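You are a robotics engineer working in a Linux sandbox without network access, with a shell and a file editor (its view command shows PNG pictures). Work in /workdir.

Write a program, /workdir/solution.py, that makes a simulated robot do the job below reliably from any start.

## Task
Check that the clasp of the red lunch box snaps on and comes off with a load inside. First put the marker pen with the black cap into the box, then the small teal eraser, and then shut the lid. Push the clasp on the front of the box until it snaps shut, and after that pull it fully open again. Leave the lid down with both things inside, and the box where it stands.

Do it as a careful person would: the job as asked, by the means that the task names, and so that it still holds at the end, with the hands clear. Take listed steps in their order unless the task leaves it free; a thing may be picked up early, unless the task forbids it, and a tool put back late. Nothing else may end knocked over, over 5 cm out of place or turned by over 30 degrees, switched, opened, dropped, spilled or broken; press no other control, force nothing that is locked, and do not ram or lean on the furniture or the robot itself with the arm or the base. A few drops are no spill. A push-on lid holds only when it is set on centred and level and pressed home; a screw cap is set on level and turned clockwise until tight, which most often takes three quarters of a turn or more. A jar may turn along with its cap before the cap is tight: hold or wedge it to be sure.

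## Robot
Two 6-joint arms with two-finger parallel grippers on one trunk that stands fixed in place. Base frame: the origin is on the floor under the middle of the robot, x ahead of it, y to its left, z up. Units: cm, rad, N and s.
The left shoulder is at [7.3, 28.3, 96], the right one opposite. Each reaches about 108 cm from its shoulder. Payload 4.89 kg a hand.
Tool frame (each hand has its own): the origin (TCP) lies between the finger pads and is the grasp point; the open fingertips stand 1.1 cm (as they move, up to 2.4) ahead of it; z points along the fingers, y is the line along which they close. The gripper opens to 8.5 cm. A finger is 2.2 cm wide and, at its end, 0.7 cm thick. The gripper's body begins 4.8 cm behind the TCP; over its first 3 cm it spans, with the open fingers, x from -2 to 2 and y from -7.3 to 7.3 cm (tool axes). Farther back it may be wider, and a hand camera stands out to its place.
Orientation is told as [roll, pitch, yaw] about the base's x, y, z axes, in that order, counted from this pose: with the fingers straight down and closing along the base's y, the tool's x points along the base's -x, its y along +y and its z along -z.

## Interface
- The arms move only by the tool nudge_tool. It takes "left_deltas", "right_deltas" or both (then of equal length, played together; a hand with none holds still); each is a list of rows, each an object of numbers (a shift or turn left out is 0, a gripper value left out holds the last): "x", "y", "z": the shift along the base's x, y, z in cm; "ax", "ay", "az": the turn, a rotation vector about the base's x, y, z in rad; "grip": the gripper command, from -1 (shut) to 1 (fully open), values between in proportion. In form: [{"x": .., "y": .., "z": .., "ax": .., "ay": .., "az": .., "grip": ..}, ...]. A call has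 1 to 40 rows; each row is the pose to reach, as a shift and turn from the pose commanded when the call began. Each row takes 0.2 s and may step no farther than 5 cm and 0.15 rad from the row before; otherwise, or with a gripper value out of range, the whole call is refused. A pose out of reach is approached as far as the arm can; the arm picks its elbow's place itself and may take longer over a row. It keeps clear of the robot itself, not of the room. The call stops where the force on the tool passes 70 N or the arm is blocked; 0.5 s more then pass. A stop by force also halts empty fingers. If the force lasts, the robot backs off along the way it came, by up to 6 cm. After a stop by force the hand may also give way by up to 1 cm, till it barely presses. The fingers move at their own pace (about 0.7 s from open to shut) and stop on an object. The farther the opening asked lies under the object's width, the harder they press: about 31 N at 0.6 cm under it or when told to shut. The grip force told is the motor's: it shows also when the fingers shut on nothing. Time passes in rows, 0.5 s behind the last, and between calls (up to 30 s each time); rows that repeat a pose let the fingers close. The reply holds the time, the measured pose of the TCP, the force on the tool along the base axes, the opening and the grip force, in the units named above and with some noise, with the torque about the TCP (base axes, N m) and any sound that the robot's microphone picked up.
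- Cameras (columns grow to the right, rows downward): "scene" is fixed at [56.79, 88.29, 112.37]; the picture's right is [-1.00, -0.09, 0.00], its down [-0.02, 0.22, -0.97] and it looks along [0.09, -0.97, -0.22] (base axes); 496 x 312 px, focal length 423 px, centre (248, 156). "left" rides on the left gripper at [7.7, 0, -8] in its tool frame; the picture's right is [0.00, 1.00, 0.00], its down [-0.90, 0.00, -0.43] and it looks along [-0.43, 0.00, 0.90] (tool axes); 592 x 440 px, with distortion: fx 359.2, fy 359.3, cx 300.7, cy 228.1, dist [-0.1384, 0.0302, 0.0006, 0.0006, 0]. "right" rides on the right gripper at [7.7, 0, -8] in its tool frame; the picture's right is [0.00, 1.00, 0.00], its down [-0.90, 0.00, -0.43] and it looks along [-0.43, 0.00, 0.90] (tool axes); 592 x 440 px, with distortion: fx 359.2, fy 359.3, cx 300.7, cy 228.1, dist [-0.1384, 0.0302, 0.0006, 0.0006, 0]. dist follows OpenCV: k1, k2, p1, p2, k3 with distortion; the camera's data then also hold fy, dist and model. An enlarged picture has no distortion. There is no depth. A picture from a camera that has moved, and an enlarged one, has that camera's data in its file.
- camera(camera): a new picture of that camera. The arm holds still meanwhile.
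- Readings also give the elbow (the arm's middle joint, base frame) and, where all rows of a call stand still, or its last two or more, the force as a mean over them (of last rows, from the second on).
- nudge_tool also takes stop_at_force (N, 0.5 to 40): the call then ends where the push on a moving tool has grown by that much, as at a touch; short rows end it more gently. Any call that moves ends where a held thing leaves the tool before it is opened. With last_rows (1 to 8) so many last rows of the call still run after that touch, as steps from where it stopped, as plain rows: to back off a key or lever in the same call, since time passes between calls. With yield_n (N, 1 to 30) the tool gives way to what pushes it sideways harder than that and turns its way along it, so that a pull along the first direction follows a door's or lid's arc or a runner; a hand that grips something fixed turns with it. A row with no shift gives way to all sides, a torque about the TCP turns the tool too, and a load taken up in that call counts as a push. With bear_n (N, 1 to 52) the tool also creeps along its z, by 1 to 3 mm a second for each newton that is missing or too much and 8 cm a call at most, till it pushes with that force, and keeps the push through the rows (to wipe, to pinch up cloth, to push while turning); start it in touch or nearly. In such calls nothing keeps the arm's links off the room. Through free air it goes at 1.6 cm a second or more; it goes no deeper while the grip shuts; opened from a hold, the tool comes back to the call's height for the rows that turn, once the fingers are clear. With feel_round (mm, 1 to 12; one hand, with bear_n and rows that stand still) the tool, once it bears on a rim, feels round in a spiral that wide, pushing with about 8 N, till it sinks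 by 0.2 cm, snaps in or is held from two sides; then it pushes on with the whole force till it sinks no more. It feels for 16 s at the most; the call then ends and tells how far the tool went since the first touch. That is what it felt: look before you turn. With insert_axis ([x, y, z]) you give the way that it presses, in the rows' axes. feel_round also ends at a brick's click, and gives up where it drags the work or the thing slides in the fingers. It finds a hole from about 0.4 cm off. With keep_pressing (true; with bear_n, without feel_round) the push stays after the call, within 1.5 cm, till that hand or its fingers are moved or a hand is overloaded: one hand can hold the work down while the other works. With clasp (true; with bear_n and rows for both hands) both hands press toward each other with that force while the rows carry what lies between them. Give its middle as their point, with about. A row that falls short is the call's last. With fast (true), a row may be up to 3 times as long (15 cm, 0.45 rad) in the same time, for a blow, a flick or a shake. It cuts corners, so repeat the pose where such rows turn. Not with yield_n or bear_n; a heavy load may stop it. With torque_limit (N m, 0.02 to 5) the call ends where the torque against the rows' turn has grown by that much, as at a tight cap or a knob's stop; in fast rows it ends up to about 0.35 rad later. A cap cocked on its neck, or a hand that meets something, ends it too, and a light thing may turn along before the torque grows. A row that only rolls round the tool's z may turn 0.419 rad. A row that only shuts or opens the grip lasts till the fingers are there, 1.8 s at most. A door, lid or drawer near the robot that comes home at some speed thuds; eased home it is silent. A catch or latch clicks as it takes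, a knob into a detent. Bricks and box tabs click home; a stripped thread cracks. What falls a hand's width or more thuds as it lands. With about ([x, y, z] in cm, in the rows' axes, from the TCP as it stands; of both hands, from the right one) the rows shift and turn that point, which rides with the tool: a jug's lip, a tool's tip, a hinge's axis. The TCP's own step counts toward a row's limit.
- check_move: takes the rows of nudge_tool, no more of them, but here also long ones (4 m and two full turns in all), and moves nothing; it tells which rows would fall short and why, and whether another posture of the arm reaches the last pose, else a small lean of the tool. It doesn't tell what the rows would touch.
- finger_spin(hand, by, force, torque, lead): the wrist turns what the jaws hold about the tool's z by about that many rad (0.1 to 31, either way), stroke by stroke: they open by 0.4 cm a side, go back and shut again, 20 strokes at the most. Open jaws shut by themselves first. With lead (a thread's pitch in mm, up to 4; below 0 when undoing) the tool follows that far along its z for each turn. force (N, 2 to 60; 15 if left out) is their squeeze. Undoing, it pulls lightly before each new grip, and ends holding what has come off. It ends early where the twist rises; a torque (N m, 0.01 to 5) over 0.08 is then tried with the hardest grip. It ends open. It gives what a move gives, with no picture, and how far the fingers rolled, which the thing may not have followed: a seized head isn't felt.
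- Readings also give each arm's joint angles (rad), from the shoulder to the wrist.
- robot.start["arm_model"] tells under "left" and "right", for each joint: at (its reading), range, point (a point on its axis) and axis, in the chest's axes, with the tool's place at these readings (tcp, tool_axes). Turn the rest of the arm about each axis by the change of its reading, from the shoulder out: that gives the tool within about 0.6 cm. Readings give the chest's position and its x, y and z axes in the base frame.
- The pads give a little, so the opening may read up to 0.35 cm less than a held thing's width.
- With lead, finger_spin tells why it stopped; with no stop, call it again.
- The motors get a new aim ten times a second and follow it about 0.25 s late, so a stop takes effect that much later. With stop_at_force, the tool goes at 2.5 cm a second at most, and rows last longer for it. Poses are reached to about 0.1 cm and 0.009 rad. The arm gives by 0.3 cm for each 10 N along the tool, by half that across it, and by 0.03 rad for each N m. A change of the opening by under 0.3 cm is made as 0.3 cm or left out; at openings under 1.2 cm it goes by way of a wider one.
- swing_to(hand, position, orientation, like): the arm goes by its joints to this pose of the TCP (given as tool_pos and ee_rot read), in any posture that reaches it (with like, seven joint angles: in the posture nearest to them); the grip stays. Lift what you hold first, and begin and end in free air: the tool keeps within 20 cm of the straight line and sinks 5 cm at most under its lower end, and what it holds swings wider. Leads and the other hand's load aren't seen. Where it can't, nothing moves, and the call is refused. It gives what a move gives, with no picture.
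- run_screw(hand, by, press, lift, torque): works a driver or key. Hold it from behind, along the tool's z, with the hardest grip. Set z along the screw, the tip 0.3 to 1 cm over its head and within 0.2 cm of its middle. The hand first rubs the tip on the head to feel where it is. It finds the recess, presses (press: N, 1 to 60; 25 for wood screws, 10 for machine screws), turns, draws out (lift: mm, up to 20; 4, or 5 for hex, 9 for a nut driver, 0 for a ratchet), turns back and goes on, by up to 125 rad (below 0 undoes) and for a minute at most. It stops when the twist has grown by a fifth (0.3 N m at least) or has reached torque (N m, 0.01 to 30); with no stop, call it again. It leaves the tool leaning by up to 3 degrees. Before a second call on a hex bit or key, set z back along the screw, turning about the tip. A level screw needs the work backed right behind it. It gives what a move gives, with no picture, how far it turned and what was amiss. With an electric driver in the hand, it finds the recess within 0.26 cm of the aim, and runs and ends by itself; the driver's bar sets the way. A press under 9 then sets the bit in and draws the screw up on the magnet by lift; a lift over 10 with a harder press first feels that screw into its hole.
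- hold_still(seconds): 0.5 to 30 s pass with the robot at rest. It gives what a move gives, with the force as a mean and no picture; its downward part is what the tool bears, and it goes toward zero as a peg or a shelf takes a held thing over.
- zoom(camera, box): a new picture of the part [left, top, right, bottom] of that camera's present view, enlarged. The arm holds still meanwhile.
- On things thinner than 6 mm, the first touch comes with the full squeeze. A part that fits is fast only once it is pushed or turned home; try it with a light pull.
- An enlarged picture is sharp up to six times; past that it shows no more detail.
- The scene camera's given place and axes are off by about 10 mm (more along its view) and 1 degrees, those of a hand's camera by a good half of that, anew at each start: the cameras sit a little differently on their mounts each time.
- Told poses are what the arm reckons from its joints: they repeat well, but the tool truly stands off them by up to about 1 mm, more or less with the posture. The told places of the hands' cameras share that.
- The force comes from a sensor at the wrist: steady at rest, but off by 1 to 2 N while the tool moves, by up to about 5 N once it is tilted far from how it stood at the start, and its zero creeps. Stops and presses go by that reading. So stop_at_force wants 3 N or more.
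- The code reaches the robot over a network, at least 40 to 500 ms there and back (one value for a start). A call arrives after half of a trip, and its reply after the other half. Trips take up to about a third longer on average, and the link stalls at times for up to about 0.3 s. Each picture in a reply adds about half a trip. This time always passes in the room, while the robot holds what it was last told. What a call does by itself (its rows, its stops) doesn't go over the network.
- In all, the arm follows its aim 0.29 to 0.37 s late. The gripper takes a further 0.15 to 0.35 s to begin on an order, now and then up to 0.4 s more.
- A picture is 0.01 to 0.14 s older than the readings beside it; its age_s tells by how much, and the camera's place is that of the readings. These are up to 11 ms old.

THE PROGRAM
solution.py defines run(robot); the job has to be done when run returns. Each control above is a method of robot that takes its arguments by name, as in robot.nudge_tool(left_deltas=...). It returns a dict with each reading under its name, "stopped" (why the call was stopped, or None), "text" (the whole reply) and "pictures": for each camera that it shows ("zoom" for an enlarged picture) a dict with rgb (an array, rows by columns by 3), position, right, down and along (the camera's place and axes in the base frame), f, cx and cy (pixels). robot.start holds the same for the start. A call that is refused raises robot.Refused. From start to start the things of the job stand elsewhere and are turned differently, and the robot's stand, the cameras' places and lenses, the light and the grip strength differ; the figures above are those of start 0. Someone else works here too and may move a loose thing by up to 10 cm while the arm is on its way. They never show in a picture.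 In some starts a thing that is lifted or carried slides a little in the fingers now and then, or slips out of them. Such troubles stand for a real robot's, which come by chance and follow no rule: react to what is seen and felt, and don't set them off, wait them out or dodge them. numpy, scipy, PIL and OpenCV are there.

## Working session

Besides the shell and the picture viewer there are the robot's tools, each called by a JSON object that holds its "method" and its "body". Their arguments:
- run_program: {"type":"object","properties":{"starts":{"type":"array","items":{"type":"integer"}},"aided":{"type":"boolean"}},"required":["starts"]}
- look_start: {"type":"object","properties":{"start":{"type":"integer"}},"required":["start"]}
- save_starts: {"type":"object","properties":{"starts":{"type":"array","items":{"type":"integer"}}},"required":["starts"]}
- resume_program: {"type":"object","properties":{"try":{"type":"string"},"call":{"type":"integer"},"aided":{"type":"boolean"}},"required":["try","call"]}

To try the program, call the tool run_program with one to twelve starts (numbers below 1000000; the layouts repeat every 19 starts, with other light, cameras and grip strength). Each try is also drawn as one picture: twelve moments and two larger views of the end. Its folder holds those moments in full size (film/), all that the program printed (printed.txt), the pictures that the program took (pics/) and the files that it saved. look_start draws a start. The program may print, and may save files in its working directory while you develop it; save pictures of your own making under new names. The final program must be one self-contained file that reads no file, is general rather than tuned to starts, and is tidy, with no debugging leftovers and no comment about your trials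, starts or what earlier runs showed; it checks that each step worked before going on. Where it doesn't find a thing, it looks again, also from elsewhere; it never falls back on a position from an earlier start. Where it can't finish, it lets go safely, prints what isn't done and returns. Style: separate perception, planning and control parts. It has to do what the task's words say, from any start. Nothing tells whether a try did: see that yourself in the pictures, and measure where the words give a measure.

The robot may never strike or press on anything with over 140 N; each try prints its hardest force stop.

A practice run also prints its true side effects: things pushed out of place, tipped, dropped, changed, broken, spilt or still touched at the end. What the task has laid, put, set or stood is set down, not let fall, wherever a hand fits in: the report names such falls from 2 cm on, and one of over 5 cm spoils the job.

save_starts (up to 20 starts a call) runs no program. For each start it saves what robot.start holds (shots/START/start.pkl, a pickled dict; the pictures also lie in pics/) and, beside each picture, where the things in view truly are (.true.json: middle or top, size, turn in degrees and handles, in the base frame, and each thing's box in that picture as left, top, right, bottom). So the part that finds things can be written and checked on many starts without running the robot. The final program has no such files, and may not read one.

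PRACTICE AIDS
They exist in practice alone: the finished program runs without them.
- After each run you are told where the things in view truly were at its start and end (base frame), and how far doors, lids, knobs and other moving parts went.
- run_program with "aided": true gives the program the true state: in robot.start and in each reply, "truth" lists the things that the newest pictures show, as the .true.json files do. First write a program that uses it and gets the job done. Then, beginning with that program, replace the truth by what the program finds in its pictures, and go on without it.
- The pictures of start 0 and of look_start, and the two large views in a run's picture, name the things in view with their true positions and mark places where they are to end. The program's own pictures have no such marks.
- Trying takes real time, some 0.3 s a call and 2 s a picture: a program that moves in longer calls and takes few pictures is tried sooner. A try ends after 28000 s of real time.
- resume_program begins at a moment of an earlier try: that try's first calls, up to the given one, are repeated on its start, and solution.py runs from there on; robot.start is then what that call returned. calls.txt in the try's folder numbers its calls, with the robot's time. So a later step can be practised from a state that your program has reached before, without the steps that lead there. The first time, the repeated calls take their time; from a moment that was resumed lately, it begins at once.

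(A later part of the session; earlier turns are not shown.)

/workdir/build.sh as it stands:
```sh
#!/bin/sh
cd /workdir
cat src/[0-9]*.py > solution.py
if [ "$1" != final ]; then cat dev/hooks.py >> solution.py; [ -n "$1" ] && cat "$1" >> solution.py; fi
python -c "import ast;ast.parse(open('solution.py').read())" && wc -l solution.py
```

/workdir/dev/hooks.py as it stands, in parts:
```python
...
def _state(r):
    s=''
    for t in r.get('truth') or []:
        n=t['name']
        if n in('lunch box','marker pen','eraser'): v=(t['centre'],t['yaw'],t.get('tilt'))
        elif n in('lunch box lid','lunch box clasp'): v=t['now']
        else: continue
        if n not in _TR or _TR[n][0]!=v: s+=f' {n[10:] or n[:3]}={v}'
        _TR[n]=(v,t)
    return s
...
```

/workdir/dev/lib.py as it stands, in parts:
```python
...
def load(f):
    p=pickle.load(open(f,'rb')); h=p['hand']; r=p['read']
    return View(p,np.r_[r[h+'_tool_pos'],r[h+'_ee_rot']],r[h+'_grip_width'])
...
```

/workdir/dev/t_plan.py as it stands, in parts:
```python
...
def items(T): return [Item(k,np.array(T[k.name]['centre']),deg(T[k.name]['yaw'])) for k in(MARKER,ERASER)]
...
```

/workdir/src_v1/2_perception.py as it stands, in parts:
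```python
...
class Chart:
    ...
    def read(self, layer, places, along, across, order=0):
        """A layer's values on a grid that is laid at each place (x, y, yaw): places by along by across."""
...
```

View /workdir/runs/010_start2/film.png

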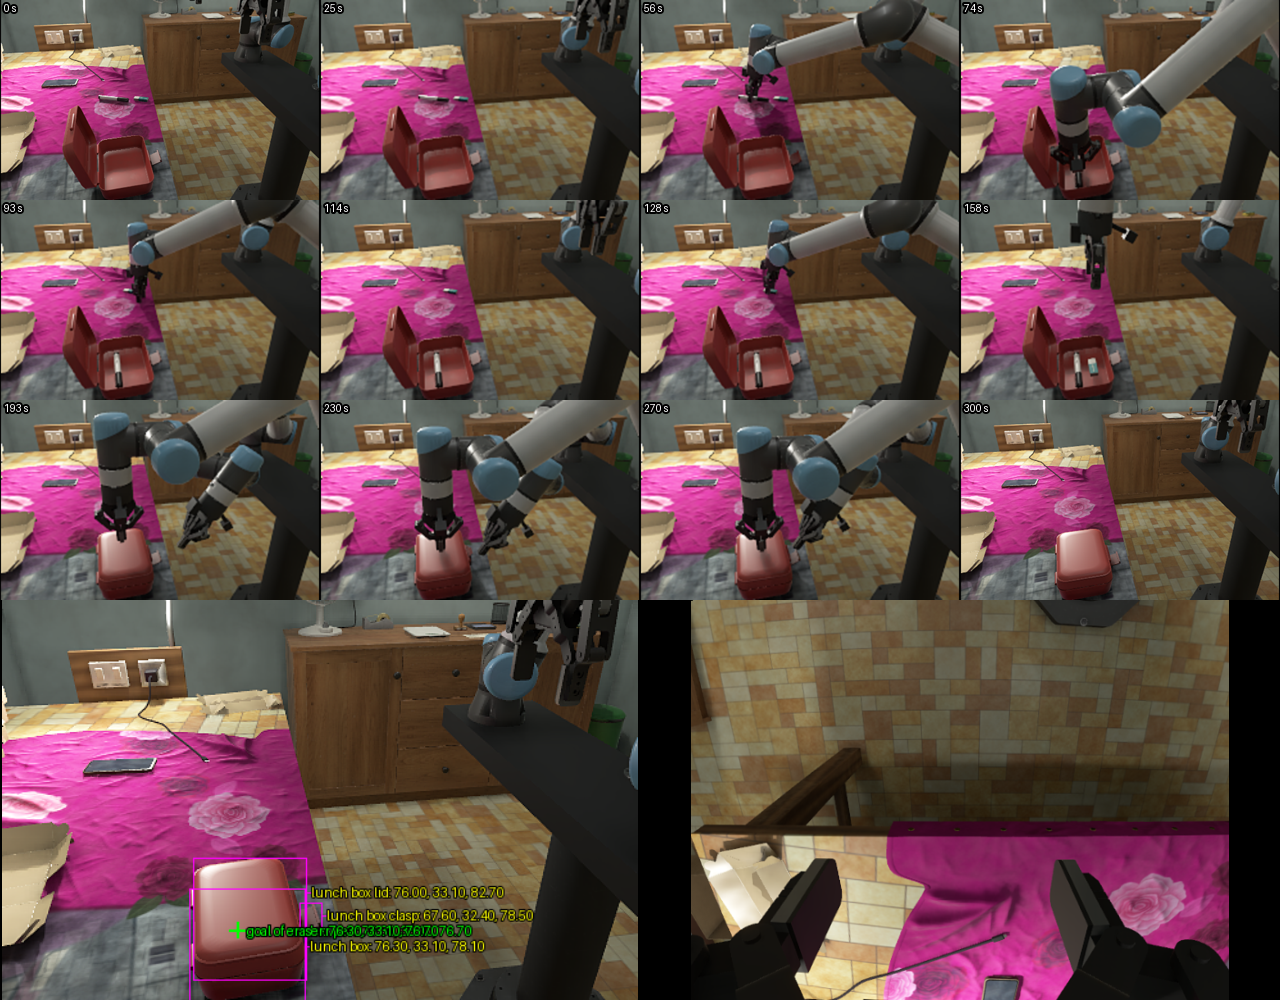

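```bash
cd /workdir && cat > dev/x_idle.py <<'EOF'

def run(robot):
    for _ in range(8):
        robot.hold_still(seconds=30)
EOF
./build.sh dev/x_idle.py; grep -E 'find_item|plan_transfer|pick_up|camera' runs/010_start2/log.txt | sed -E 's/stopped in row.*//' | cut -c1-220 | sed -n '8,60p'
```

```text
1498 solution.py
18 camera left 
   * find_item ('v000l', 'marker pen', ('err', array([-23.47,  85.54,  -0.18]), 74.5), 1.16) 0.4s
   * find_item ('v016l', 'marker pen', ('err', array([ 0.64, -0.55, -0.18]), -1.2), 1.92) 0.6s
   * find_item ('v018l', 'marker pen', ('err', array([ 0.23, -0.56, -0.18]), -0.5), 1.95) 0.5s
   * find_item ('v000r', 'marker pen', ('err', array([ 0.34, -0.26, -0.18]), -1.1), 1.66) 0.4s
   * find_item ('v004r', 'marker pen', ('err', array([ 0.29, -0.25, -0.18]), -1.2), 1.75) 0.4s
   * find_item ('v007r', 'marker pen', ('err', array([-0.08, -0.05, -0.18]), -1.7), 1.84) 0.6s
   * find_item ('v009r', 'marker pen', ('err', array([ 0.36, -0.22, -0.18]), -1.2), 1.85) 0.4s
   * find_item ('v011r', 'marker pen', ('err', array([ 0.11, -0.23, -0.18]), -1.2), 1.94) 0.4s
   * find_item ('v016l', 'eraser', ('err', array([ 0.21, -0.41, -0.18]), -2.7), 1.4) 0.0s
   * find_item ('v000r', 'eraser', ('err', array([ 0.23, -0.06, -0.18]), -1.0), 1.94) 0.0s
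   * find_item ('v004r', 'eraser', ('err', array([ 0.17, -0.02, -0.18]), -0.4), 1.99) 0.0s
   * find_item ('v007r', 'eraser', ('err', array([-0.11,  0.14, -0.18]), 0.1), 1.98) 0.0s
   * find_item ('v009r', 'eraser', ('err', array([ 0.24,  0.  , -0.18]), 0.1), 1.95) 0.0s
   * find_item ('v011r', 'eraser', ('err', array([-0.13, -0.04, -0.18]), 0.1), 1.93) 0.0s
   * plan_transfer (('left', array([ -0., -12., -22.]), array([ -0., -12., -85.]), array([2.  , 0.  , 1.15]), np.float64(1.9)),) 0.1s
19 t48 move<travel<pick_up l 12 [77.84, -10.46, 88.41] F [-0.8, 1.1, 0.9] w 4.44 
20 camera left 
   * find_item ('v020l', 'marker pen', ('err', array([ 0.29, -0.33, -0.18]), -1.2), 1.91) 0.1s
21 t50 move<pick_up<put_in l 3 [78.5, -10.41, 85.49] F [-0.6, -0.2, 0.6] w 4.44 
22 t56 feel<pick_up<put_in l 30 [79.91, -11.09, 78.37] F [-0.6, 0.3, 2.0] w 4.44  
23 t58 move<pick_up<put_in l 4 [79.84, -10.93, 78.77] F [-0.2, -0.5, 1.2] w 4.44 
24 t60 set_opening<pick_up<put_in l 1 [79.84, -10.93, 78.76] F [-0.1, -0.6, 1.0] w 1.68 g 38.8  mar=([79.9, -10.8, 76.9], 157.0, 0)
25 t62 move<pick_up<put_in l 4 [79.83, -10.94, 81.76] F [-0.7, 0.0, 0.5] w 1.68 g 38.8  mar=([79.9, -10.8, 79.9], 157.0, 0)
27 camera left  mar=([77.8, 33.7, 83.0], 94.0, 1)
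32 camera left 
   * find_item ('v032l', 'marker pen', ('err', array([-0.21, -0.81, -0.4 ]), -0.3), 1.85) 0.2s
   * plan_transfer (('left', array([  0.,   0., -24.]), array([  0.,   0., -85.]), array([-2.3 ,  0.  ,  0.85]), np.float64(0.5)),) 0.0s
33 t85 move<travel<pick_up l 15 [68.32, -9.22, 88.58] F [-0.5, -0.3, 0.3] w 4.44 
34 camera left 
   * find_item ('v034l', 'eraser', ('err', array([ 0.01, -0.11, -0.  ]), -0.4), 1.98) 0.0s
35 t87 move<pick_up<put_in l 2 [68.25, -9.32, 85.8] F [-0.7, -0.4, 0.9] w 4.44 
36 t93 feel<pick_up<put_in l 30 [68.21, -9.34, 78.2] F [-0.8, -0.5, 2.3] w 4.44  era=([72.4, -17.6, 76.6], -26.0, 0) 
37 t95 move<pick_up<put_in l 4 [68.21, -9.31, 78.56] F [0.2, -0.2, 0.5] w 4.44 
38 t97 set_opening<pick_up<put_in l 1 [68.21, -9.31, 78.56] F [0.5, 0.1, 0.6] w 0.0 g 28.3 
39 t98 set_opening<pick_up<put_in l 1 [68.21, -9.31, 78.56] F [0.5, -0.2, 0.6] w 4.44 
40 t100 move<pick_up<put_in l 5 [68.2, -9.28, 83.55] F [-0.7, 0.1, 0.4] w 4.44 
43 camera right 
   * find_item ('v043r', 'eraser', ('err', array([ 0.19, -0.09, -0.  ]), -0.7), 1.94) 0.0s
   * plan_transfer (('left', array([  0., -12., -27.]), array([ -0., -12., -85.]), array([-2.3 ,  0.  ,  0.85]), np.float64(1.7)),) 0.1s
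45 t119 move<travel<pick_up l 21 [70.38, -16.55, 88.58] F [-1.1, 1.2, 0.3] w 4.44 
46 camera left 
   * find_item ('v046l', 'eraser', ('err', array([ 0.21, -0.18, -0.  ]), -0.1), 1.95) 0.0s
47 t121 move<pick_up<put_in l 3 [70.97, -16.93, 85.6] F [-0.8, -0.7, 2.4] w 4.44 
48 t128 feel<pick_up<put_in l 30 [72.4, -17.65, 78.36] F [-0.4, 0.8, 2.9] w 4.44  
49 t129 move<pick_up<put_in l 4 [72.29, -17.62, 78.78] F [-0.9, 0.2, 0.8] w 4.44 
50 t132 set_opening<pick_up<put_in l 1 [72.29, -17.62, 78.77] F [-0.3, 0.1, 0.6] w 2.21 g 38.5  era=([72.4, -17.7, 76.6], -26.0, 0)
51 t133 move<pick_up<put_in l 4 [72.26, -17.6, 81.73] F [-1.5, -0.1, -0.1] w 2.21 g 39.0  era=([72.4, -17.7, 79.6], -26.0, 0)
53 camera left 
59 camera left 
   * find_item ('v059l', 'eraser', ('err', array([-0.04, -0.65, -0.42]), 0.6), 1.84) 0.0s
61 camera left 
   * find_item ('v061l', 'marker pen', ('err', array([-0.08, -0.07, -0.42]), -0.0), 1.86) 0.3s
```

{"method": "run_program", "body": {"starts": [2], "aided": true}}

```text
start 2: the program ran to its end; ended at 247 s after 8 calls; force stops 0; side effects: none; picture: runs/011_start2/film.png
truly, at the start (base frame, cm): marker pen middle [79.9, -10.8, 76.9], turned 158.0 degrees; lunch box middle [75.9, 33.1, 78.1], turned -86.0 degrees; eraser middle [68.2, -9.2, 76.6], turned -24.0 degrees; lunch box lid middle [87.0, 34.0, 87.0], turned to 105.0 degrees (shut 0.0, open 105.0); lunch box clasp middle [67.2, 32.4, 78.8], turned to 70.1 degrees (shut 0.0, open 80.0)
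truly, at the end (base frame, cm): marker pen middle [79.9, -10.8, 76.9], turned 158.0 degrees; lunch box middle [75.9, 33.1, 78.1], turned -86.0 degrees; eraser middle [68.2, -9.2, 76.6], turned -24.0 degrees; lunch box lid middle [87.0, 34.0, 87.0], turned to 105.0 degrees (shut 0.0, open 105.0); lunch box clasp middle [67.2, 32.4, 78.8], turned to 70.1 degrees (shut 0.0, open 80.0)
truly, parts that move: lunch box lid turns from 0 (shut) to 105 (open) degrees: 105 at the start, 105 to 105 on the way, 105 at the end; lunch box clasp turns from 0 (shut) to 80 (open) degrees: 70.1 at the start, 70.1 to 70.1 on the way, 70.1 at the end
```

```bash
cd /workdir && ./build.sh && python - <<'EOF'
import json,glob
for s in (2,4):
    seen={}
    for f in glob.glob(f'/workdir/shots/{s}/pics/*.true.json'):
        t=json.load(open(f))
        t=t if isinstance(t,list) else t.get('things',t)
        for x in t: seen.setdefault(x['name'],(f[-15:-10],x))
    print('start',s)
    for n,(f,x) in seen.items(): print('  ',f,n,x.get('centre'),x.get('size'),x.get('now'))
EOF
ls runs/010_start2/film runs/010_start2/pics | head -50
```

```text
1494 solution.py
start 2
   scene marker pen [79.9, -10.8, 76.9] [13.5, 2.0, 1.8] None
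   scene lunch box [75.9, 33.1, 78.1] [21.0, 13.8, 4.3] None
   scene eraser [68.2, -9.2, 76.6] [6.2, 2.2, 1.2] None
   scene lunch box lid [87.0, 34.0, 87.0] None 105.0
   scene lunch box clasp [67.2, 32.4, 78.8] None 70.1
start 4
   scene marker pen [78.4, -22.1, 76.9] [13.5, 2.0, 1.8] None
   scene lunch box [70.0, 15.0, 78.1] [21.0, 13.8, 4.3] None
   scene eraser [66.6, -26.2, 76.6] [6.2, 2.2, 1.2] None
   scene lunch box lid [81.2, 15.0, 87.0] None 105.0
   scene lunch box clasp [61.3, 15.0, 78.8] None 70.1
runs/010_start2/film:
00_0s.png
01_25s.png
02_56s.png
03_74s.png
04_93s.png
05_114s.png
06_128s.png
07_158s.png
08_193s.png
09_230s.png
10_270s.png
11_300s.png

runs/010_start2/pics:
000_left.json
000_left.png
000_right.json
000_right.png
000_scene.json
000_scene.png
002_left.json
002_left.png
004_right.json
004_right.png
008_right.json
008_right.png
011_right.json
011_right.png
013_right.json
013_right.png
017_left.json
017_left.png
020_left.json
020_left.png
022_left.json
022_left.png
025_left.json
025_left.png
035_left.json
035_left.png
042_left.json
042_left.png
044_left.json
044_left.png
057_right.json
057_right.png
061_left.json
061_left.png
071_left.json
```

View /workdir/runs/010_start4/film.png

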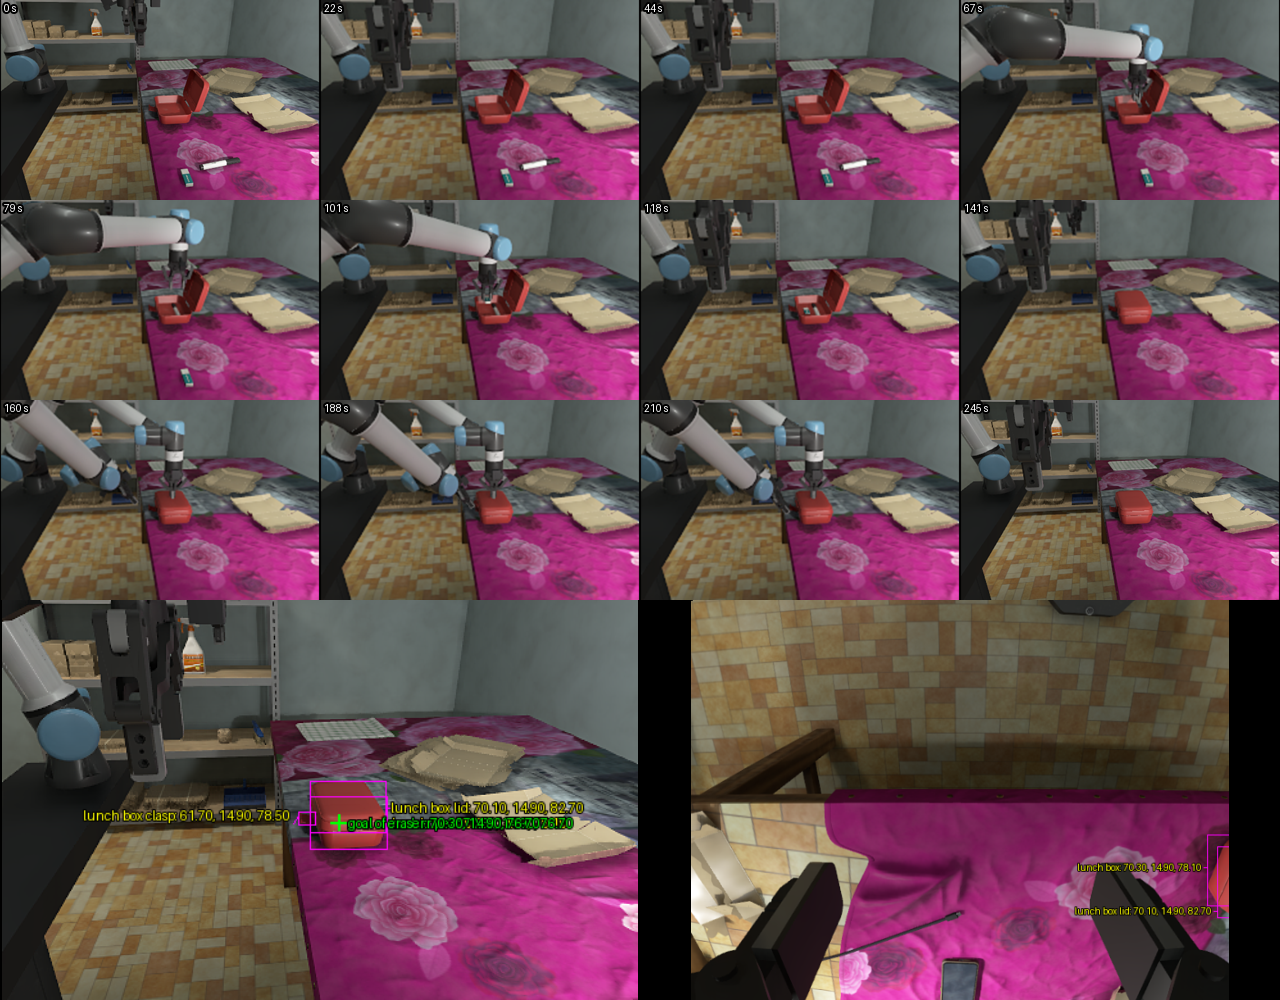

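```bash
cd /workdir && python - <<'EOF'
import cv2,glob,numpy as np
fs=sorted(glob.glob('runs/010_start2/film/*.png'))
ims=[cv2.imread(f) for f in fs]
print(ims[0].shape)
h,w=ims[0].shape[:2]
a=[cv2.resize(i[int(h*.17):int(h*.37),int(w*.25):int(w*.5)],None,fx=2.4,fy=2.4) for i in ims]
b=[cv2.resize(i[int(h*.5):int(h*.9),0:int(w*.15)],None,fx=1.3,fy=1.3) for i in ims]
A=np.vstack([np.hstack(a[k:k+4]) for k in (0,4,8)]); B=np.hstack(b)
W=max(A.shape[1],B.shape[1]); pad=lambda x:np.pad(x,((0,0),(0,W-x.shape[1]),(0,0)))
cv2.imwrite('tmp/card.png',np.vstack([pad(A),pad(B)]))
EOF
head -22 runs/010_start2/log.txt | cut -c1-130
```

```text
(400, 640, 3)
start  mar=([79.9, -10.8, 76.9], 158.0, 0) lun=([75.9, 33.1, 78.1], -86.0, 0) era=([68.2, -9.2, 76.6], -24.0, 0) lid=105.0 clasp=7
1 t2 move<survey_table<survey l 5 [52.33, 45.61, 117.63] F [-0.5, -0.9, 0.8] w 8.52 
2 camera left 
3 t4 move<survey_table<survey r 5 [52.6, -15.49, 119.2] F [-0.1, 0.4, -0.2] w 8.52 
4 camera right 
   * find_table (75.68,) 0.9s
   * spot_box (('err', array([-0.03,  0.24,  0.58,  0.  ])),) 0.3s
5 t8 move<travel<rest l 4 [44.03, 42.0, 113.97] F [0.0, 0.0, 1.0] w 8.52 
6 t11 move<views_of<survey r 11 [72.76, -20.05, 106.06] F [-0.6, 0.1, 0.0] w 8.52 
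7 camera right 
8 t15 move<views_of<survey r 14 [60.3, -16.79, 103.09] F [-0.4, 0.5, 0.1] w 8.52 
9 camera right 
10 t20 move<views_of<survey r 14 [72.74, -13.57, 106.1] F [-0.2, 0.3, -0.2] w 8.52 
11 camera right 
   * calibrate ((array([ 0.69,  0.42, -1.31,  0.02,  0.  , -0.  ]), 75.82952492769222),) 1.2s
12 t25 move<travel<rest r 13 [44.03, -41.98, 113.95] F [-0.1, -0.2, 0.1] w 8.52 
13 t28 move<views_of<survey l 13 [72.78, 13.48, 106.11] F [-0.1, 0.0, 1.1] w 8.52 
14 camera left 
15 t33 move<views_of<survey l 14 [60.27, 16.74, 103.11] F [0.1, 0.3, 1.1] w 8.52 
16 camera left 
17 t37 move<views_of<survey l 14 [72.74, 20.05, 106.1] F [-1.5, -0.7, 1.2] w 8.52 
18 camera left 
```

View /workdir/tmp/card.png

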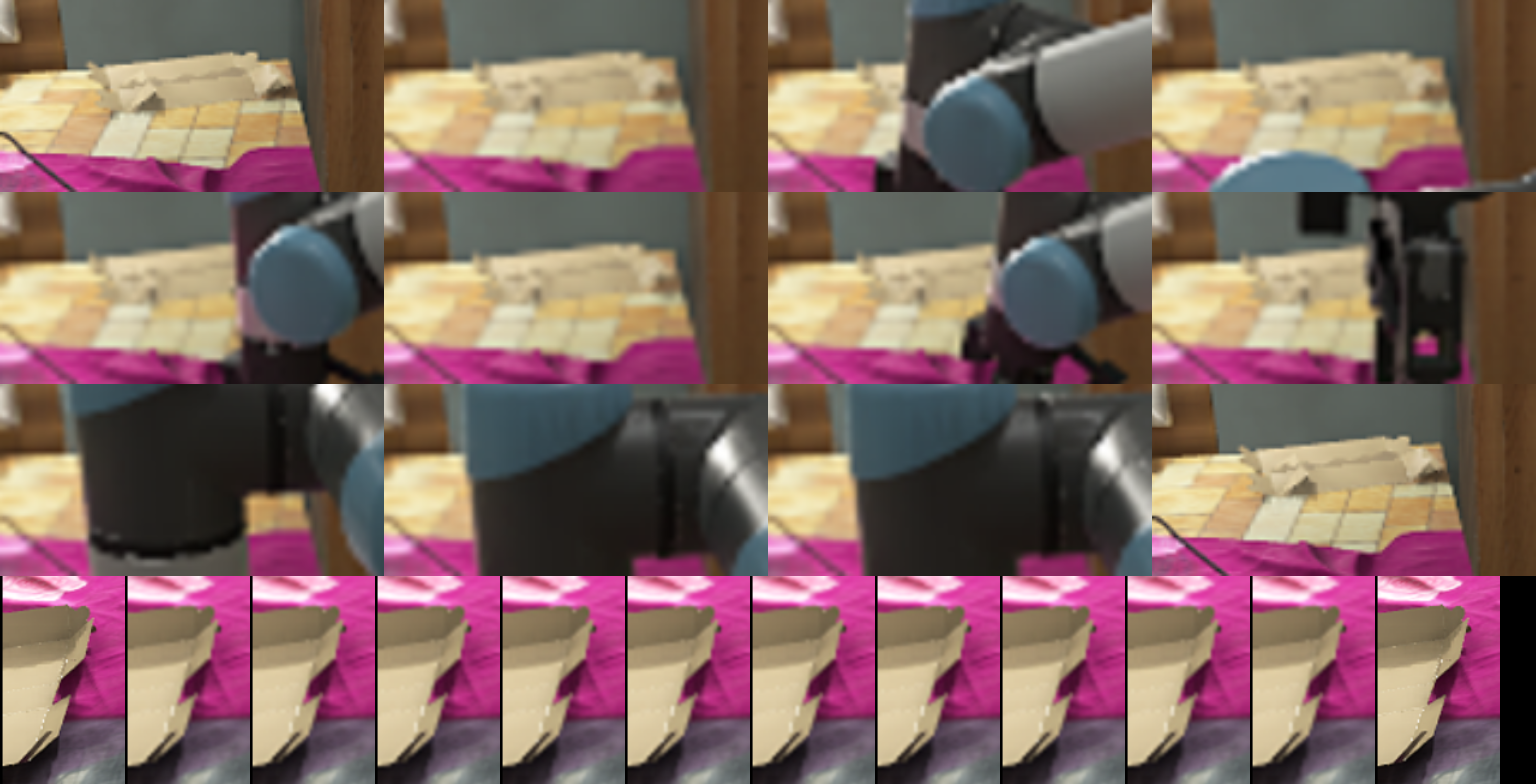

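```bash
cd /workdir && python - <<'EOF'
p='dev/hooks.py'; s=open(p).read()
s=s.replace("        else: continue\n","        else:\n            k=(n,str(t.get('centre')),t.get('now'))\n            if k not in _OT: _OT.add(k); print(_N[0],*k,file=open('others.txt','a'))\n            continue\n").replace("_TR={};","_TR={}; _OT=set();")
open(p,'w').write(s)
EOF
./build.sh
```

```text
1497 solution.py
```

{"method": "run_program", "body": {"starts": [0,1,3,5,6,7], "aided": true}}

```text
start 0: the program ran to its end; ended at 283 s after 117 calls; force stops 0; side effects: none; picture: runs/012_start0/film.png
truly, at the start (base frame, cm): marker pen middle [83.6, -9.1, 76.9], turned 56.0 degrees; lunch box middle [76.1, 21.5, 78.1], turned -100.0 degrees; eraser middle [68.1, -13.6, 76.6], turned 170.0 degrees; lunch box lid middle [87.1, 19.5, 87.0], turned to 105.0 degrees (shut 0.0, open 105.0); lunch box clasp middle [67.5, 23.1, 78.8], turned to 70.1 degrees (shut 0.0, open 80.0)
truly, at the end (base frame, cm): marker pen middle [78.0, 20.4, 77.3], turned 79.0 degrees; lunch box middle [76.3, 21.4, 78.1], turned -100.0 degrees; eraser middle [74.2, 22.0, 77.0], turned -100.0 degrees; lunch box lid middle [76.0, 21.5, 82.7], turned to -0.0 degrees (shut 0.0, open 105.0); lunch box clasp middle [67.8, 23.0, 78.5], turned to 80.0 degrees (shut 0.0, open 80.0)
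truly, parts that move: lunch box lid turns from 0 (shut) to 105 (open) degrees: 105 at the start, -0 to 105 on the way, -0 at the end; lunch box clasp turns from 0 (shut) to 80 (open) degrees: 70.1 at the start, -0 to 80 on the way, 80 at the end; near back hook tab turns from 90 (shut) to 0 (open) degrees: 62 at the start, 62 to 62 on the way, 62 at the end; near lid side flap turns from 90 (shut) to 0 (open) degrees: 31.9 at the start, 31.9 to 31.9 on the way, 31.9 at the end; near end wall turns from 90 (shut) to 0 (open) degrees: 38 at the start, 38 to 38 on the way, 38 at the end; near lid corner tab turns from 90 (shut) to 0 (open) degrees: 41.9 at the start, 41.9 to 41.9 on the way, 41.9 at the end; near front hook tab turns from 90 (shut) to 0 (open) degrees: 20 at the start, 20 to 36 on the way, 36 at the end; front wall turns from 90 (shut) to 0 (open) degrees: 52 at the start, -0.1 to 52 on the way, 13 at the end
Done: both things are in the box, the lid is down, and the clasp snapped shut and is open again.

start 1: the program ran to its end; ended at 237 s after 103 calls; force stops 0; side effects: none; picture: runs/012_start1/film.png
truly, at the start (base frame, cm): marker pen middle [82.9, -7.2, 76.9], turned -109.0 degrees; lunch box middle [73.3, 21.6, 78.1], turned -99.0 degrees; eraser middle [69.0, -23.0, 76.6], turned 64.0 degrees; lunch box lid middle [84.4, 19.9, 87.0], turned to 105.0 degrees (shut 0.0, open 105.0); lunch box clasp middle [64.7, 22.9, 78.8], turned to 70.1 degrees (shut 0.0, open 80.0)
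truly, at the end (base frame, cm): marker pen middle [75.4, 20.6, 77.3], turned -99.0 degrees; lunch box middle [73.4, 21.6, 78.1], turned -99.0 degrees; eraser middle [71.3, 21.7, 77.0], turned 81.0 degrees; lunch box lid middle [73.2, 21.6, 82.7], turned to -0.0 degrees (shut 0.0, open 105.0); lunch box clasp middle [64.9, 22.9, 78.5], turned to 80.0 degrees (shut 0.0, open 80.0)
truly, parts that move: lunch box lid turns from 0 (shut) to 105 (open) degrees: 105 at the start, -0 to 105 on the way, -0 at the end; lunch box clasp turns from 0 (shut) to 80 (open) degrees: 70.1 at the start, -0 to 80 on the way, 80 at the end; near lid side flap turns from 90 (shut) to 0 (open) degrees: 31.9 at the start, 31.9 to 31.9 on the way, 31.9 at the end; near lid corner tab turns from 90 (shut) to 0 (open) degrees: 41.9 at the start, 41.9 to 41.9 on the way, 41.9 at the end; near front hook tab turns from 90 (shut) to 0 (open) degrees: 20 at the start, 20 to 20 on the way, 20 at the end; near end wall turns from 90 (shut) to 0 (open) degrees: 38 at the start, 38 to 38 on the way, 38 at the end; near back hook tab turns from 90 (shut) to 0 (open) degrees: 62 at the start, 62 to 62 on the way, 62 at the end; front wall turns from 90 (shut) to 0 (open) degrees: 52 at the start, 13 to 52 on the way, 13 at the end
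Done: both things are in the box, the lid is down, and the clasp snapped shut and is open again.

start 3: the program ran to its end; ended at 305 s after 142 calls; force stops 0; side effects: none; picture: runs/012_start3/film.png
truly, at the start (base frame, cm): marker pen middle [85.1, -20.0, 76.9], turned 124.0 degrees; lunch box middle [80.1, 7.7, 78.2], turned -94.0 degrees; eraser middle [65.7, -30.3, 76.6], turned -78.0 degrees; lunch box lid middle [91.3, 6.9, 87.0], turned to 105.0 degrees (shut 0.0, open 105.0); lunch box clasp middle [71.4, 8.3, 78.8], turned to 70.1 degrees (shut 0.0, open 80.0)
truly, at the end (base frame, cm): marker pen middle [88.4, 7.2, 77.2], turned -94.0 degrees; lunch box middle [83.4, 7.3, 78.2], turned -94.0 degrees; eraser middle [82.0, 7.9, 77.0], turned -93.0 degrees; lunch box lid middle [83.1, 7.4, 82.7], turned to -0.0 degrees (shut 0.0, open 105.0); lunch box clasp middle [74.7, 8.0, 78.5], turned to 80.0 degrees (shut 0.0, open 80.0)
truly, parts that move: lunch box lid turns from 0 (shut) to 105 (open) degrees: 105 at the start, -0 to 105 on the way, -0 at the end; lunch box clasp turns from 0 (shut) to 80 (open) degrees: 70.1 at the start, -0 to 80 on the way, 80 at the end; near lid corner tab turns from 90 (shut) to 0 (open) degrees: 41.9 at the start, 0 to 41.9 on the way, 41.9 at the end; near lid side flap turns from 90 (shut) to 0 (open) degrees: 31.9 at the start, 31.9 to 31.9 on the way, 31.9 at the end; near front hook tab turns from 90 (shut) to 0 (open) degrees: 20 at the start, 20 to 20 on the way, 20 at the end; near end wall turns from 90 (shut) to 0 (open) degrees: 38 at the start, 38 to 38 on the way, 38 at the end; near back hook tab turns from 90 (shut) to 0 (open) degrees: 62 at the start, 62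 to 62 on the way, 62 at the end; front wall turns from 90 (shut) to 0 (open) degrees: 52 at the start, 13 to 52 on the way, 13 at the end
Done: both things are in the box, the lid is down, and the clasp snapped shut and is open again.

start 5: the program ran to its end; ended at 254 s after 102 calls; force stops 1, the hardest at 70 N; side effects: none; picture: runs/012_start5/film.png
truly, at the start (base frame, cm): marker pen middle [71.8, -12.9, 76.9], turned -162.0 degrees; lunch box middle [68.1, 23.1, 78.1], turned -85.0 degrees; eraser middle [75.8, -24.0, 76.6], turned 33.0 degrees; lunch box lid middle [79.2, 24.2, 87.0], turned to 105.0 degrees (shut 0.0, open 105.0); lunch box clasp middle [59.4, 22.3, 78.8], turned to 70.1 degrees (shut 0.0, open 80.0)
truly, at the end (base frame, cm): marker pen middle [70.0, 23.6, 77.3], turned -84.0 degrees; lunch box middle [68.2, 23.0, 78.1], turned -84.0 degrees; eraser middle [65.9, 22.5, 77.0], turned 96.0 degrees; lunch box lid middle [67.9, 22.9, 82.7], turned to -0.0 degrees (shut 0.0, open 105.0); lunch box clasp middle [59.6, 22.0, 79.4], turned to 49.4 degrees (shut 0.0, open 80.0)
truly, parts that move: lunch box lid turns from 0 (shut) to 105 (open) degrees: 105 at the start, -0 to 105 on the way, -0 at the end; lunch box clasp turns from 0 (shut) to 80 (open) degrees: 70.1 at the start, -0 to 70.4 on the way, 49.4 at the end; near front hook tab turns from 90 (shut) to 0 (open) degrees: 20 at the start, 20 to 20 on the way, 20 at the end; near lid corner tab turns from 90 (shut) to 0 (open) degrees: 41.9 at the start, 41.9 to 41.9 on the way, 41.9 at the end; near lid side flap turns from 90 (shut) to 0 (open) degrees: 31.9 at the start, 31.9 to 31.9 on the way, 31.9 at the end; near back hook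 tab turns from 90 (shut) to 0 (open) degrees: 62 at the start, 62 to 62 on the way, 62 at the end; near end wall turns from 90 (shut) to 0 (open) degrees: 38 at the start, 38 to 38 on the way, 38 at the end; near lid corner tab turns from 90 (shut) to 0 (open) degrees: 41.9 at the start, 41.9 to 41.9 on the way, 41.9 at the end
Stopped: the clasp did not come off. Not done: pull the clasp fully open.

start 6: the program ran to its end; ended at 234 s after 109 calls; force stops 0; side effects: none; picture: runs/012_start6/film.png
truly, at the start (base frame, cm): marker pen middle [71.5, -18.2, 76.9], turned -18.0 degrees; lunch box middle [70.0, 15.0, 78.1], turned -90.0 degrees; eraser middle [66.0, -6.5, 76.6], turned -108.0 degrees; lunch box lid middle [81.2, 15.0, 87.0], turned to 105.0 degrees (shut 0.0, open 105.0); lunch box clasp middle [61.3, 15.0, 78.8], turned to 70.1 degrees (shut 0.0, open 80.0)
truly, at the end (base frame, cm): marker pen middle [72.1, 15.3, 77.3], turned -90.0 degrees; lunch box middle [70.3, 15.0, 78.1], turned -90.0 degrees; eraser middle [68.0, 15.2, 77.0], turned -90.0 degrees; lunch box lid middle [70.0, 15.0, 82.7], turned to -0.0 degrees (shut 0.0, open 105.0); lunch box clasp middle [61.6, 15.0, 78.5], turned to 80.0 degrees (shut 0.0, open 80.0)
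truly, parts that move: lunch box lid turns from 0 (shut) to 105 (open) degrees: 105 at the start, -0 to 105 on the way, -0 at the end; lunch box clasp turns from 0 (shut) to 80 (open) degrees: 70.1 at the start, -0 to 80 on the way, 80 at the end; near front hook tab turns from 90 (shut) to 0 (open) degrees: 20 at the start, 18 to 36 on the way, 36 at the end; near end wall turns from 90 (shut) to 0 (open) degrees: 38 at the start, 38 to 38 on the way, 38 at the end; near lid corner tab turns from 90 (shut) to 0 (open) degrees: 41.9 at the start, 0 to 41.9 on the way, 41.9 at the end; near lid side flap turns from 90 (shut) to 0 (open) degrees: 31.9 at the start, 31.9 to 31.9 on the way, 31.9 at the end; near back hook tab turns from 90 (shut) to 0 (open) degrees: 62 at the start, 62 to 62 on the way, 62 at the end; tuck flap turns from 90 (shut) to 0 (open) degrees: 0 at the start, 0 to 34 on the way, 0 at the end
Done: both things are in the box, the lid is down, and the clasp snapped shut and is open again.

start 7: the program ran to its end; ended at 225 s after 109 calls; force stops 0; side effects: none; picture: runs/012_start7/film.png
truly, at the start (base frame, cm): marker pen middle [85.3, -13.6, 76.9], turned -82.0 degrees; lunch box middle [77.9, 17.2, 78.1], turned -96.0 degrees; eraser middle [70.2, -9.6, 76.6], turned -169.0 degrees; lunch box lid middle [89.0, 16.0, 87.0], turned to 105.0 degrees (shut 0.0, open 105.0); lunch box clasp middle [69.2, 18.1, 78.8], turned to 70.1 degrees (shut 0.0, open 80.0)
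truly, at the end (base frame, cm): marker pen middle [85.3, 15.7, 77.2], turned -96.0 degrees; lunch box middle [80.2, 16.8, 78.1], turned -95.0 degrees; eraser middle [78.7, 17.2, 77.0], turned -93.0 degrees; lunch box lid middle [79.9, 16.8, 82.7], turned to -0.0 degrees (shut 0.0, open 105.0); lunch box clasp middle [71.6, 17.6, 79.3], turned to 51.8 degrees (shut 0.0, open 80.0)
truly, parts that move: lunch box lid turns from 0 (shut) to 105 (open) degrees: 105 at the start, -0 to 105 on the way, -0 at the end; lunch box clasp turns from 0 (shut) to 80 (open) degrees: 70.1 at the start, -0 to 71 on the way, 51.8 at the end; near lid corner tab turns from 90 (shut) to 0 (open) degrees: 41.9 at the start, 0 to 41.9 on the way, 41.9 at the end; near lid side flap turns from 90 (shut) to 0 (open) degrees: 31.9 at the start, 31.9 to 31.9 on the way, 31.9 at the end; near front hook tab turns from 90 (shut) to 0 (open) degrees: 20 at the start, 20 to 20 on the way, 20 at the end; near end wall turns from 90 (shut) to 0 (open) degrees: 38 at the start, 38 to 38 on the way, 38 at the end; near back hook tab turns from 90 (shut) to 0 (open) degrees: 62 at the start, 62 to 62 on the way, 62 at the end; front wall turns from 90 (shut) to 0 (open) degrees: 52 at the start, -0.1 to 52 on the way, 13 at the end
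Stopped: the clasp did not come off. Not done: pull the clasp fully open.
```

```bash
cd /workdir && cat runs/012_start0/others.txt | sort -k2,5 | head -30; cat > dev/clasp.sh <<'EOF'
#!/bin/sh
# clasp phase of a run, compact
sed -n '/press<hold_box/,$p' runs/$1/log.txt | sed -E 's/ (mar|era)=\([^)]*\)//g; s/<open_clasp//; s/<snap_clasp//; s/ t[0-9]+ / /; s/ g [0-9.]+//; s/, / /g; s/lun=\(\[([0-9.]+ -?[0-9.]+) [0-9.]+\]/lun=(\1/; s/(lead|move|set_opening)<//' | cut -c1-${2:-170}
EOF
chmod +x dev/clasp.sh; dev/clasp.sh 012_start3 | tail -n +4 | head -62
```

```text
22 back wall [113.0, 17.8, 76.1] 0.3
20 box blank [114.2, 10.0, 76.1] None
6 charging plug [80.8, -33.7, 76.4] None
32 far front hook tab [125.8, 5.2, 78.1] 10.0
38 far lid corner tab [90.6, 60.9, 76.2] -0.0
22 far lid side flap [125.8, -6.1, 89.7] 88.7
73 front wall [104.2, 45.8, 78.0] 13.0
20 front wall [115.2, 3.2, 78.1] 52.0
53 front wall [98.3, 53.1, 77.2] -0.1
37 lid [111.8, 25.5, 76.5] 4.4
6 mobile phone [101.1, -32.8, 76.5] None
13 near back hook tab [103.3, 16.1, 77.6] 62.0
13 near end wall [103.5, 8.4, 77.6] 38.0
13 near front hook tab [104.6, 2.1, 78.3] 20.0
43 near front hook tab [96.4, 52.8, 79.0] 36.0
13 near lid corner tab [101.1, 29.8, 78.9] 41.9
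63 near lid corner tab [100.0, 44.2, 76.1] 0.0
63 near lid corner tab [103.4, 44.5, 76.2] 0.0
65 near lid corner tab [104.3, 44.9, 76.3] 0.0
13 near lid side flap [101.7, 24.0, 77.4] 31.9
30 near lid side flap [130.3, -21.1, 89.9] 88.7
37 tuck flap [110.9, 31.9, 77.8] 34.0
37 tuck flap [95.2, 53.4, 76.1] 0.0
37 tuck flap [97.1, 52.8, 76.2] 0.0
101 press<hold_box l 4 [83.04 7.46 85.77] F [-10.1 4.6 39.1] w 0.0 
102 press<hold_box l 3 [83.04 7.46 85.77] F [-10.8 4.9 42.8] w 0.0  lun=(83.0 7.4 -94.0 0) clasp=71.1
103 press<hold_box l 3 [83.04 7.46 85.77] F [-11.6 5.2 46.0] w 0.0 
104 move r 5 [69.42 8.54 79.65] F [-0.5 0.4 0.0] w 0.0 oF [-11.7 5.1 46.5] [83.05 7.46] 
105 lead r 18 [72.35 8.29 82.16] F [-0.5 0.5 -0.5] w 0.0 oF [-10.6 4.8 45.9] [83.07 7.45]  clasp=7.1
106 lead r 3 [72.46 8.35 82.12] F [-3.9 1.5 -0.8] w 0.0 oF [-10.7 4.6 46.0] [83.07 7.45]  clasp=6.5
107 lead r 3 [72.54 8.34 82.13] F [-7.7 0.1 -0.6] w 0.0 oF [-10.7 5.2 46.1] [83.09 7.45]  lun=(83.1 7.4 -94.0 0) clasp=5.8
108 lead r 3 [72.78 8.34 82.07] F [-8.1 0.5 -0.2] w 0.0 oF [-6.4 3.4 44.8] [83.23 7.4]  lun=(83.2 7.4 -94.0 0) clasp=5.6
109 lead r 3 [72.83 8.34 82.09] F [-10.7 -0.1 -0.1] w 0.0 oF [-5.6 3.1 44.5] [83.25 7.4]  lun=(83.3 7.4 -94.0 0) clasp=5.1
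110 lead r 3 [72.91 8.36 82.05] F [-14.4 -0.4 -0.1] w 0.0 oF [-4.7 3.1 44.2] [83.27 7.4]  clasp=4.5
111 lead r 3 [73.21 8.35 82.12] F [-11.7 1.9 -0.6] w 0.0 oF [-2.8 2.4 44.1] [83.34 7.39]  clasp=-0.0 heard: click
112 move r 7 [71.41 8.43 82.2] F [-0.3 0.3 -0.8] w 0.0 oF [-3.1 2.5 44.2] [83.35 7.39] 
113 feel_clasp<pull_off r 6 [72.7 8.24 81.57] F [-0.8 0.1 -0.2] w 0.0 oF [-3.0 2.3 44.1] [83.35 7.38]  lun=(83.4 7.4 -94.0 0)
114 press<feel_clasp r 3 [72.88 8.31 81.56] F [-0.4 -0.2 -0.3] w 0.0 oF [-3.1 2.2 44.3] [83.35 7.38] 
115 press<feel_clasp r 3 [73.09 8.28 81.57] F [-1.0 0.1 -0.8] w 0.0 oF [-3.0 2.3 44.2] [83.36 7.38] 
116 press<feel_clasp r 3 [73.23 8.3 81.56] F [-2.6 0.2 -0.2] w 0.0 oF [-2.6 2.2 44.1] [83.36 7.38] 
117 press<feel_clasp r 3 [73.25 8.3 81.56] F [-7.1 0.0 0.0] w 0.0 oF [-2.1 2.0 43.8] [83.36 7.38] 
118 feel_clasp<pull_off r 4 [71.74 8.35 81.59] F [0.1 -0.2 -0.4] w 0.0 oF [-2.3 2.0 44.2] [83.37 7.38] 
119 pull_off r 1 [71.65 8.35 81.59] F [-0.3 0.3 -1.1] w 4.24 oF [-2.3 1.8 44.0] [83.37 7.37] 
120 pull_off r 8 [73.13 8.25 83.09] F [-0.5 0.0 -0.7] w 4.24 oF [-2.2 2.0 44.1] [83.37 7.37] 
121 pull_off r 1 [73.15 8.13 83.12] F [-0.4 -1.6 -0.2] w 3.0 oF [-2.1 2.5 44.2] [83.38 7.37] 
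122 pull_off r 3 [73.14 8.13 83.11] F [4.1 -2.1 1.1] w 3.0 oF [-2.3 2.3 44.4] [83.38 7.37]  clasp=0.1
123 pull_off r 3 [73.12 8.13 83.1] F [9.8 -1.1 2.4] w 3.0 oF [-2.5 2.3 44.5] [83.37 7.37]  clasp=0.3
124 pull_off r 3 [73.1 8.14 83.09] F [14.7 0.3 2.7] w 3.0 oF [-3.2 2.1 44.5] [83.36 7.37]  clasp=0.4
125 pull_off r 3 [73.04 8.15 83.06] F [17.3 -0.1 3.8] w 3.0 oF [-4.0 2.3 44.8] [83.35 7.37]  lun=(83.3 7.4 -94.0 0) clasp=0.6
126 pull_off r 3 [72.39 8.2 82.72] F [5.5 -2.1 -0.4] w 3.0 oF [-3.6 2.2 44.4] [83.34 7.37]  clasp=13.4
127 pull_off r 17 [71.0 8.34 80.45] F [-1.4 -4.4 4.7] w 3.0 oF [-2.8 2.2 44.0] [83.34 7.37]  clasp=59.6
128 lay_clasp_open r 1 [71.0 8.33 80.43] F [-0.3 0.1 -0.5] w 5.8 oF [-3.0 2.3 44.4] [83.35 7.37]  clasp=59.9
129 lay_clasp_open r 5 [69.26 8.48 82.59] F [0.0 0.1 0.0] w 5.8 oF [-2.8 2.0 44.2] [83.35 7.37]  lun=(83.4 7.4 -94.0 0)
130 lay_clasp_open r 1 [69.29 8.53 82.56] F [0.0 0.0 -0.8] w 0.0 oF [-2.8 2.1 44.0] [83.36 7.37] 
131 lay_clasp_open r 7 [72.87 8.22 84.52] F [-0.5 0.1 -0.9] w 0.0 oF [-2.6 1.7 44.0] [83.36 7.37] 
132 lay_clasp_open r 12 [72.9 8.28 82.14] F [-0.5 0.7 -0.2] w 0.0 oF [-2.4 1.8 44.1] [83.36 7.36]  clasp=77.3
133 press<lay_clasp_open r 3 [72.92 8.27 81.96] F [-0.3 0.7 1.0] w 0.0 oF [-2.2 1.8 44.1] [83.37 7.36]  clasp=80.0
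134 press<lay_clasp_open r 3 [72.93 8.26 81.95] F [-0.6 1.0 3.7] w 0.0 oF [-2.1 1.5 43.9] [83.37 7.36] 
135 lay_clasp_open r 9 [70.6 8.46 86.33] F [0.0 0.0 -0.6] w 0.0 oF [-2.1 1.8 44.1] [83.37 7.36]  lun=(83.4 7.3 -94.0 0)
136 release_box l 14 [83.34 7.35 86.7] F [-0.1 0.3 -0.7] w 0.0  lun=(83.4 7.3 -94.0 0)
137 release_box l 4 [83.37 7.34 91.69] F [0.4 0.1 -0.4] w 0.0 
138 travel<rest l 18 [43.98 42.0 113.99] F [0.7 0.1 -0.3] w 0.0 
139 views_of<inspect_box r 7 [75.26 8.03 104.18] F [-0.7 -0.1 0.3] w 8.52 
140 camera right 
   * measure_box ('v140r' ('err' array([ 0.08  0.14 -0.29  0.  ]))) 0.1s
141 clear_hands l 2 [44.02 41.99 113.99] F [0.5 0.5 -0.2] w 8.52 
142 clear_hands r 19 [43.89 -41.91 114.0] F [-0.5 0.4 0.6] w 8.52 
```

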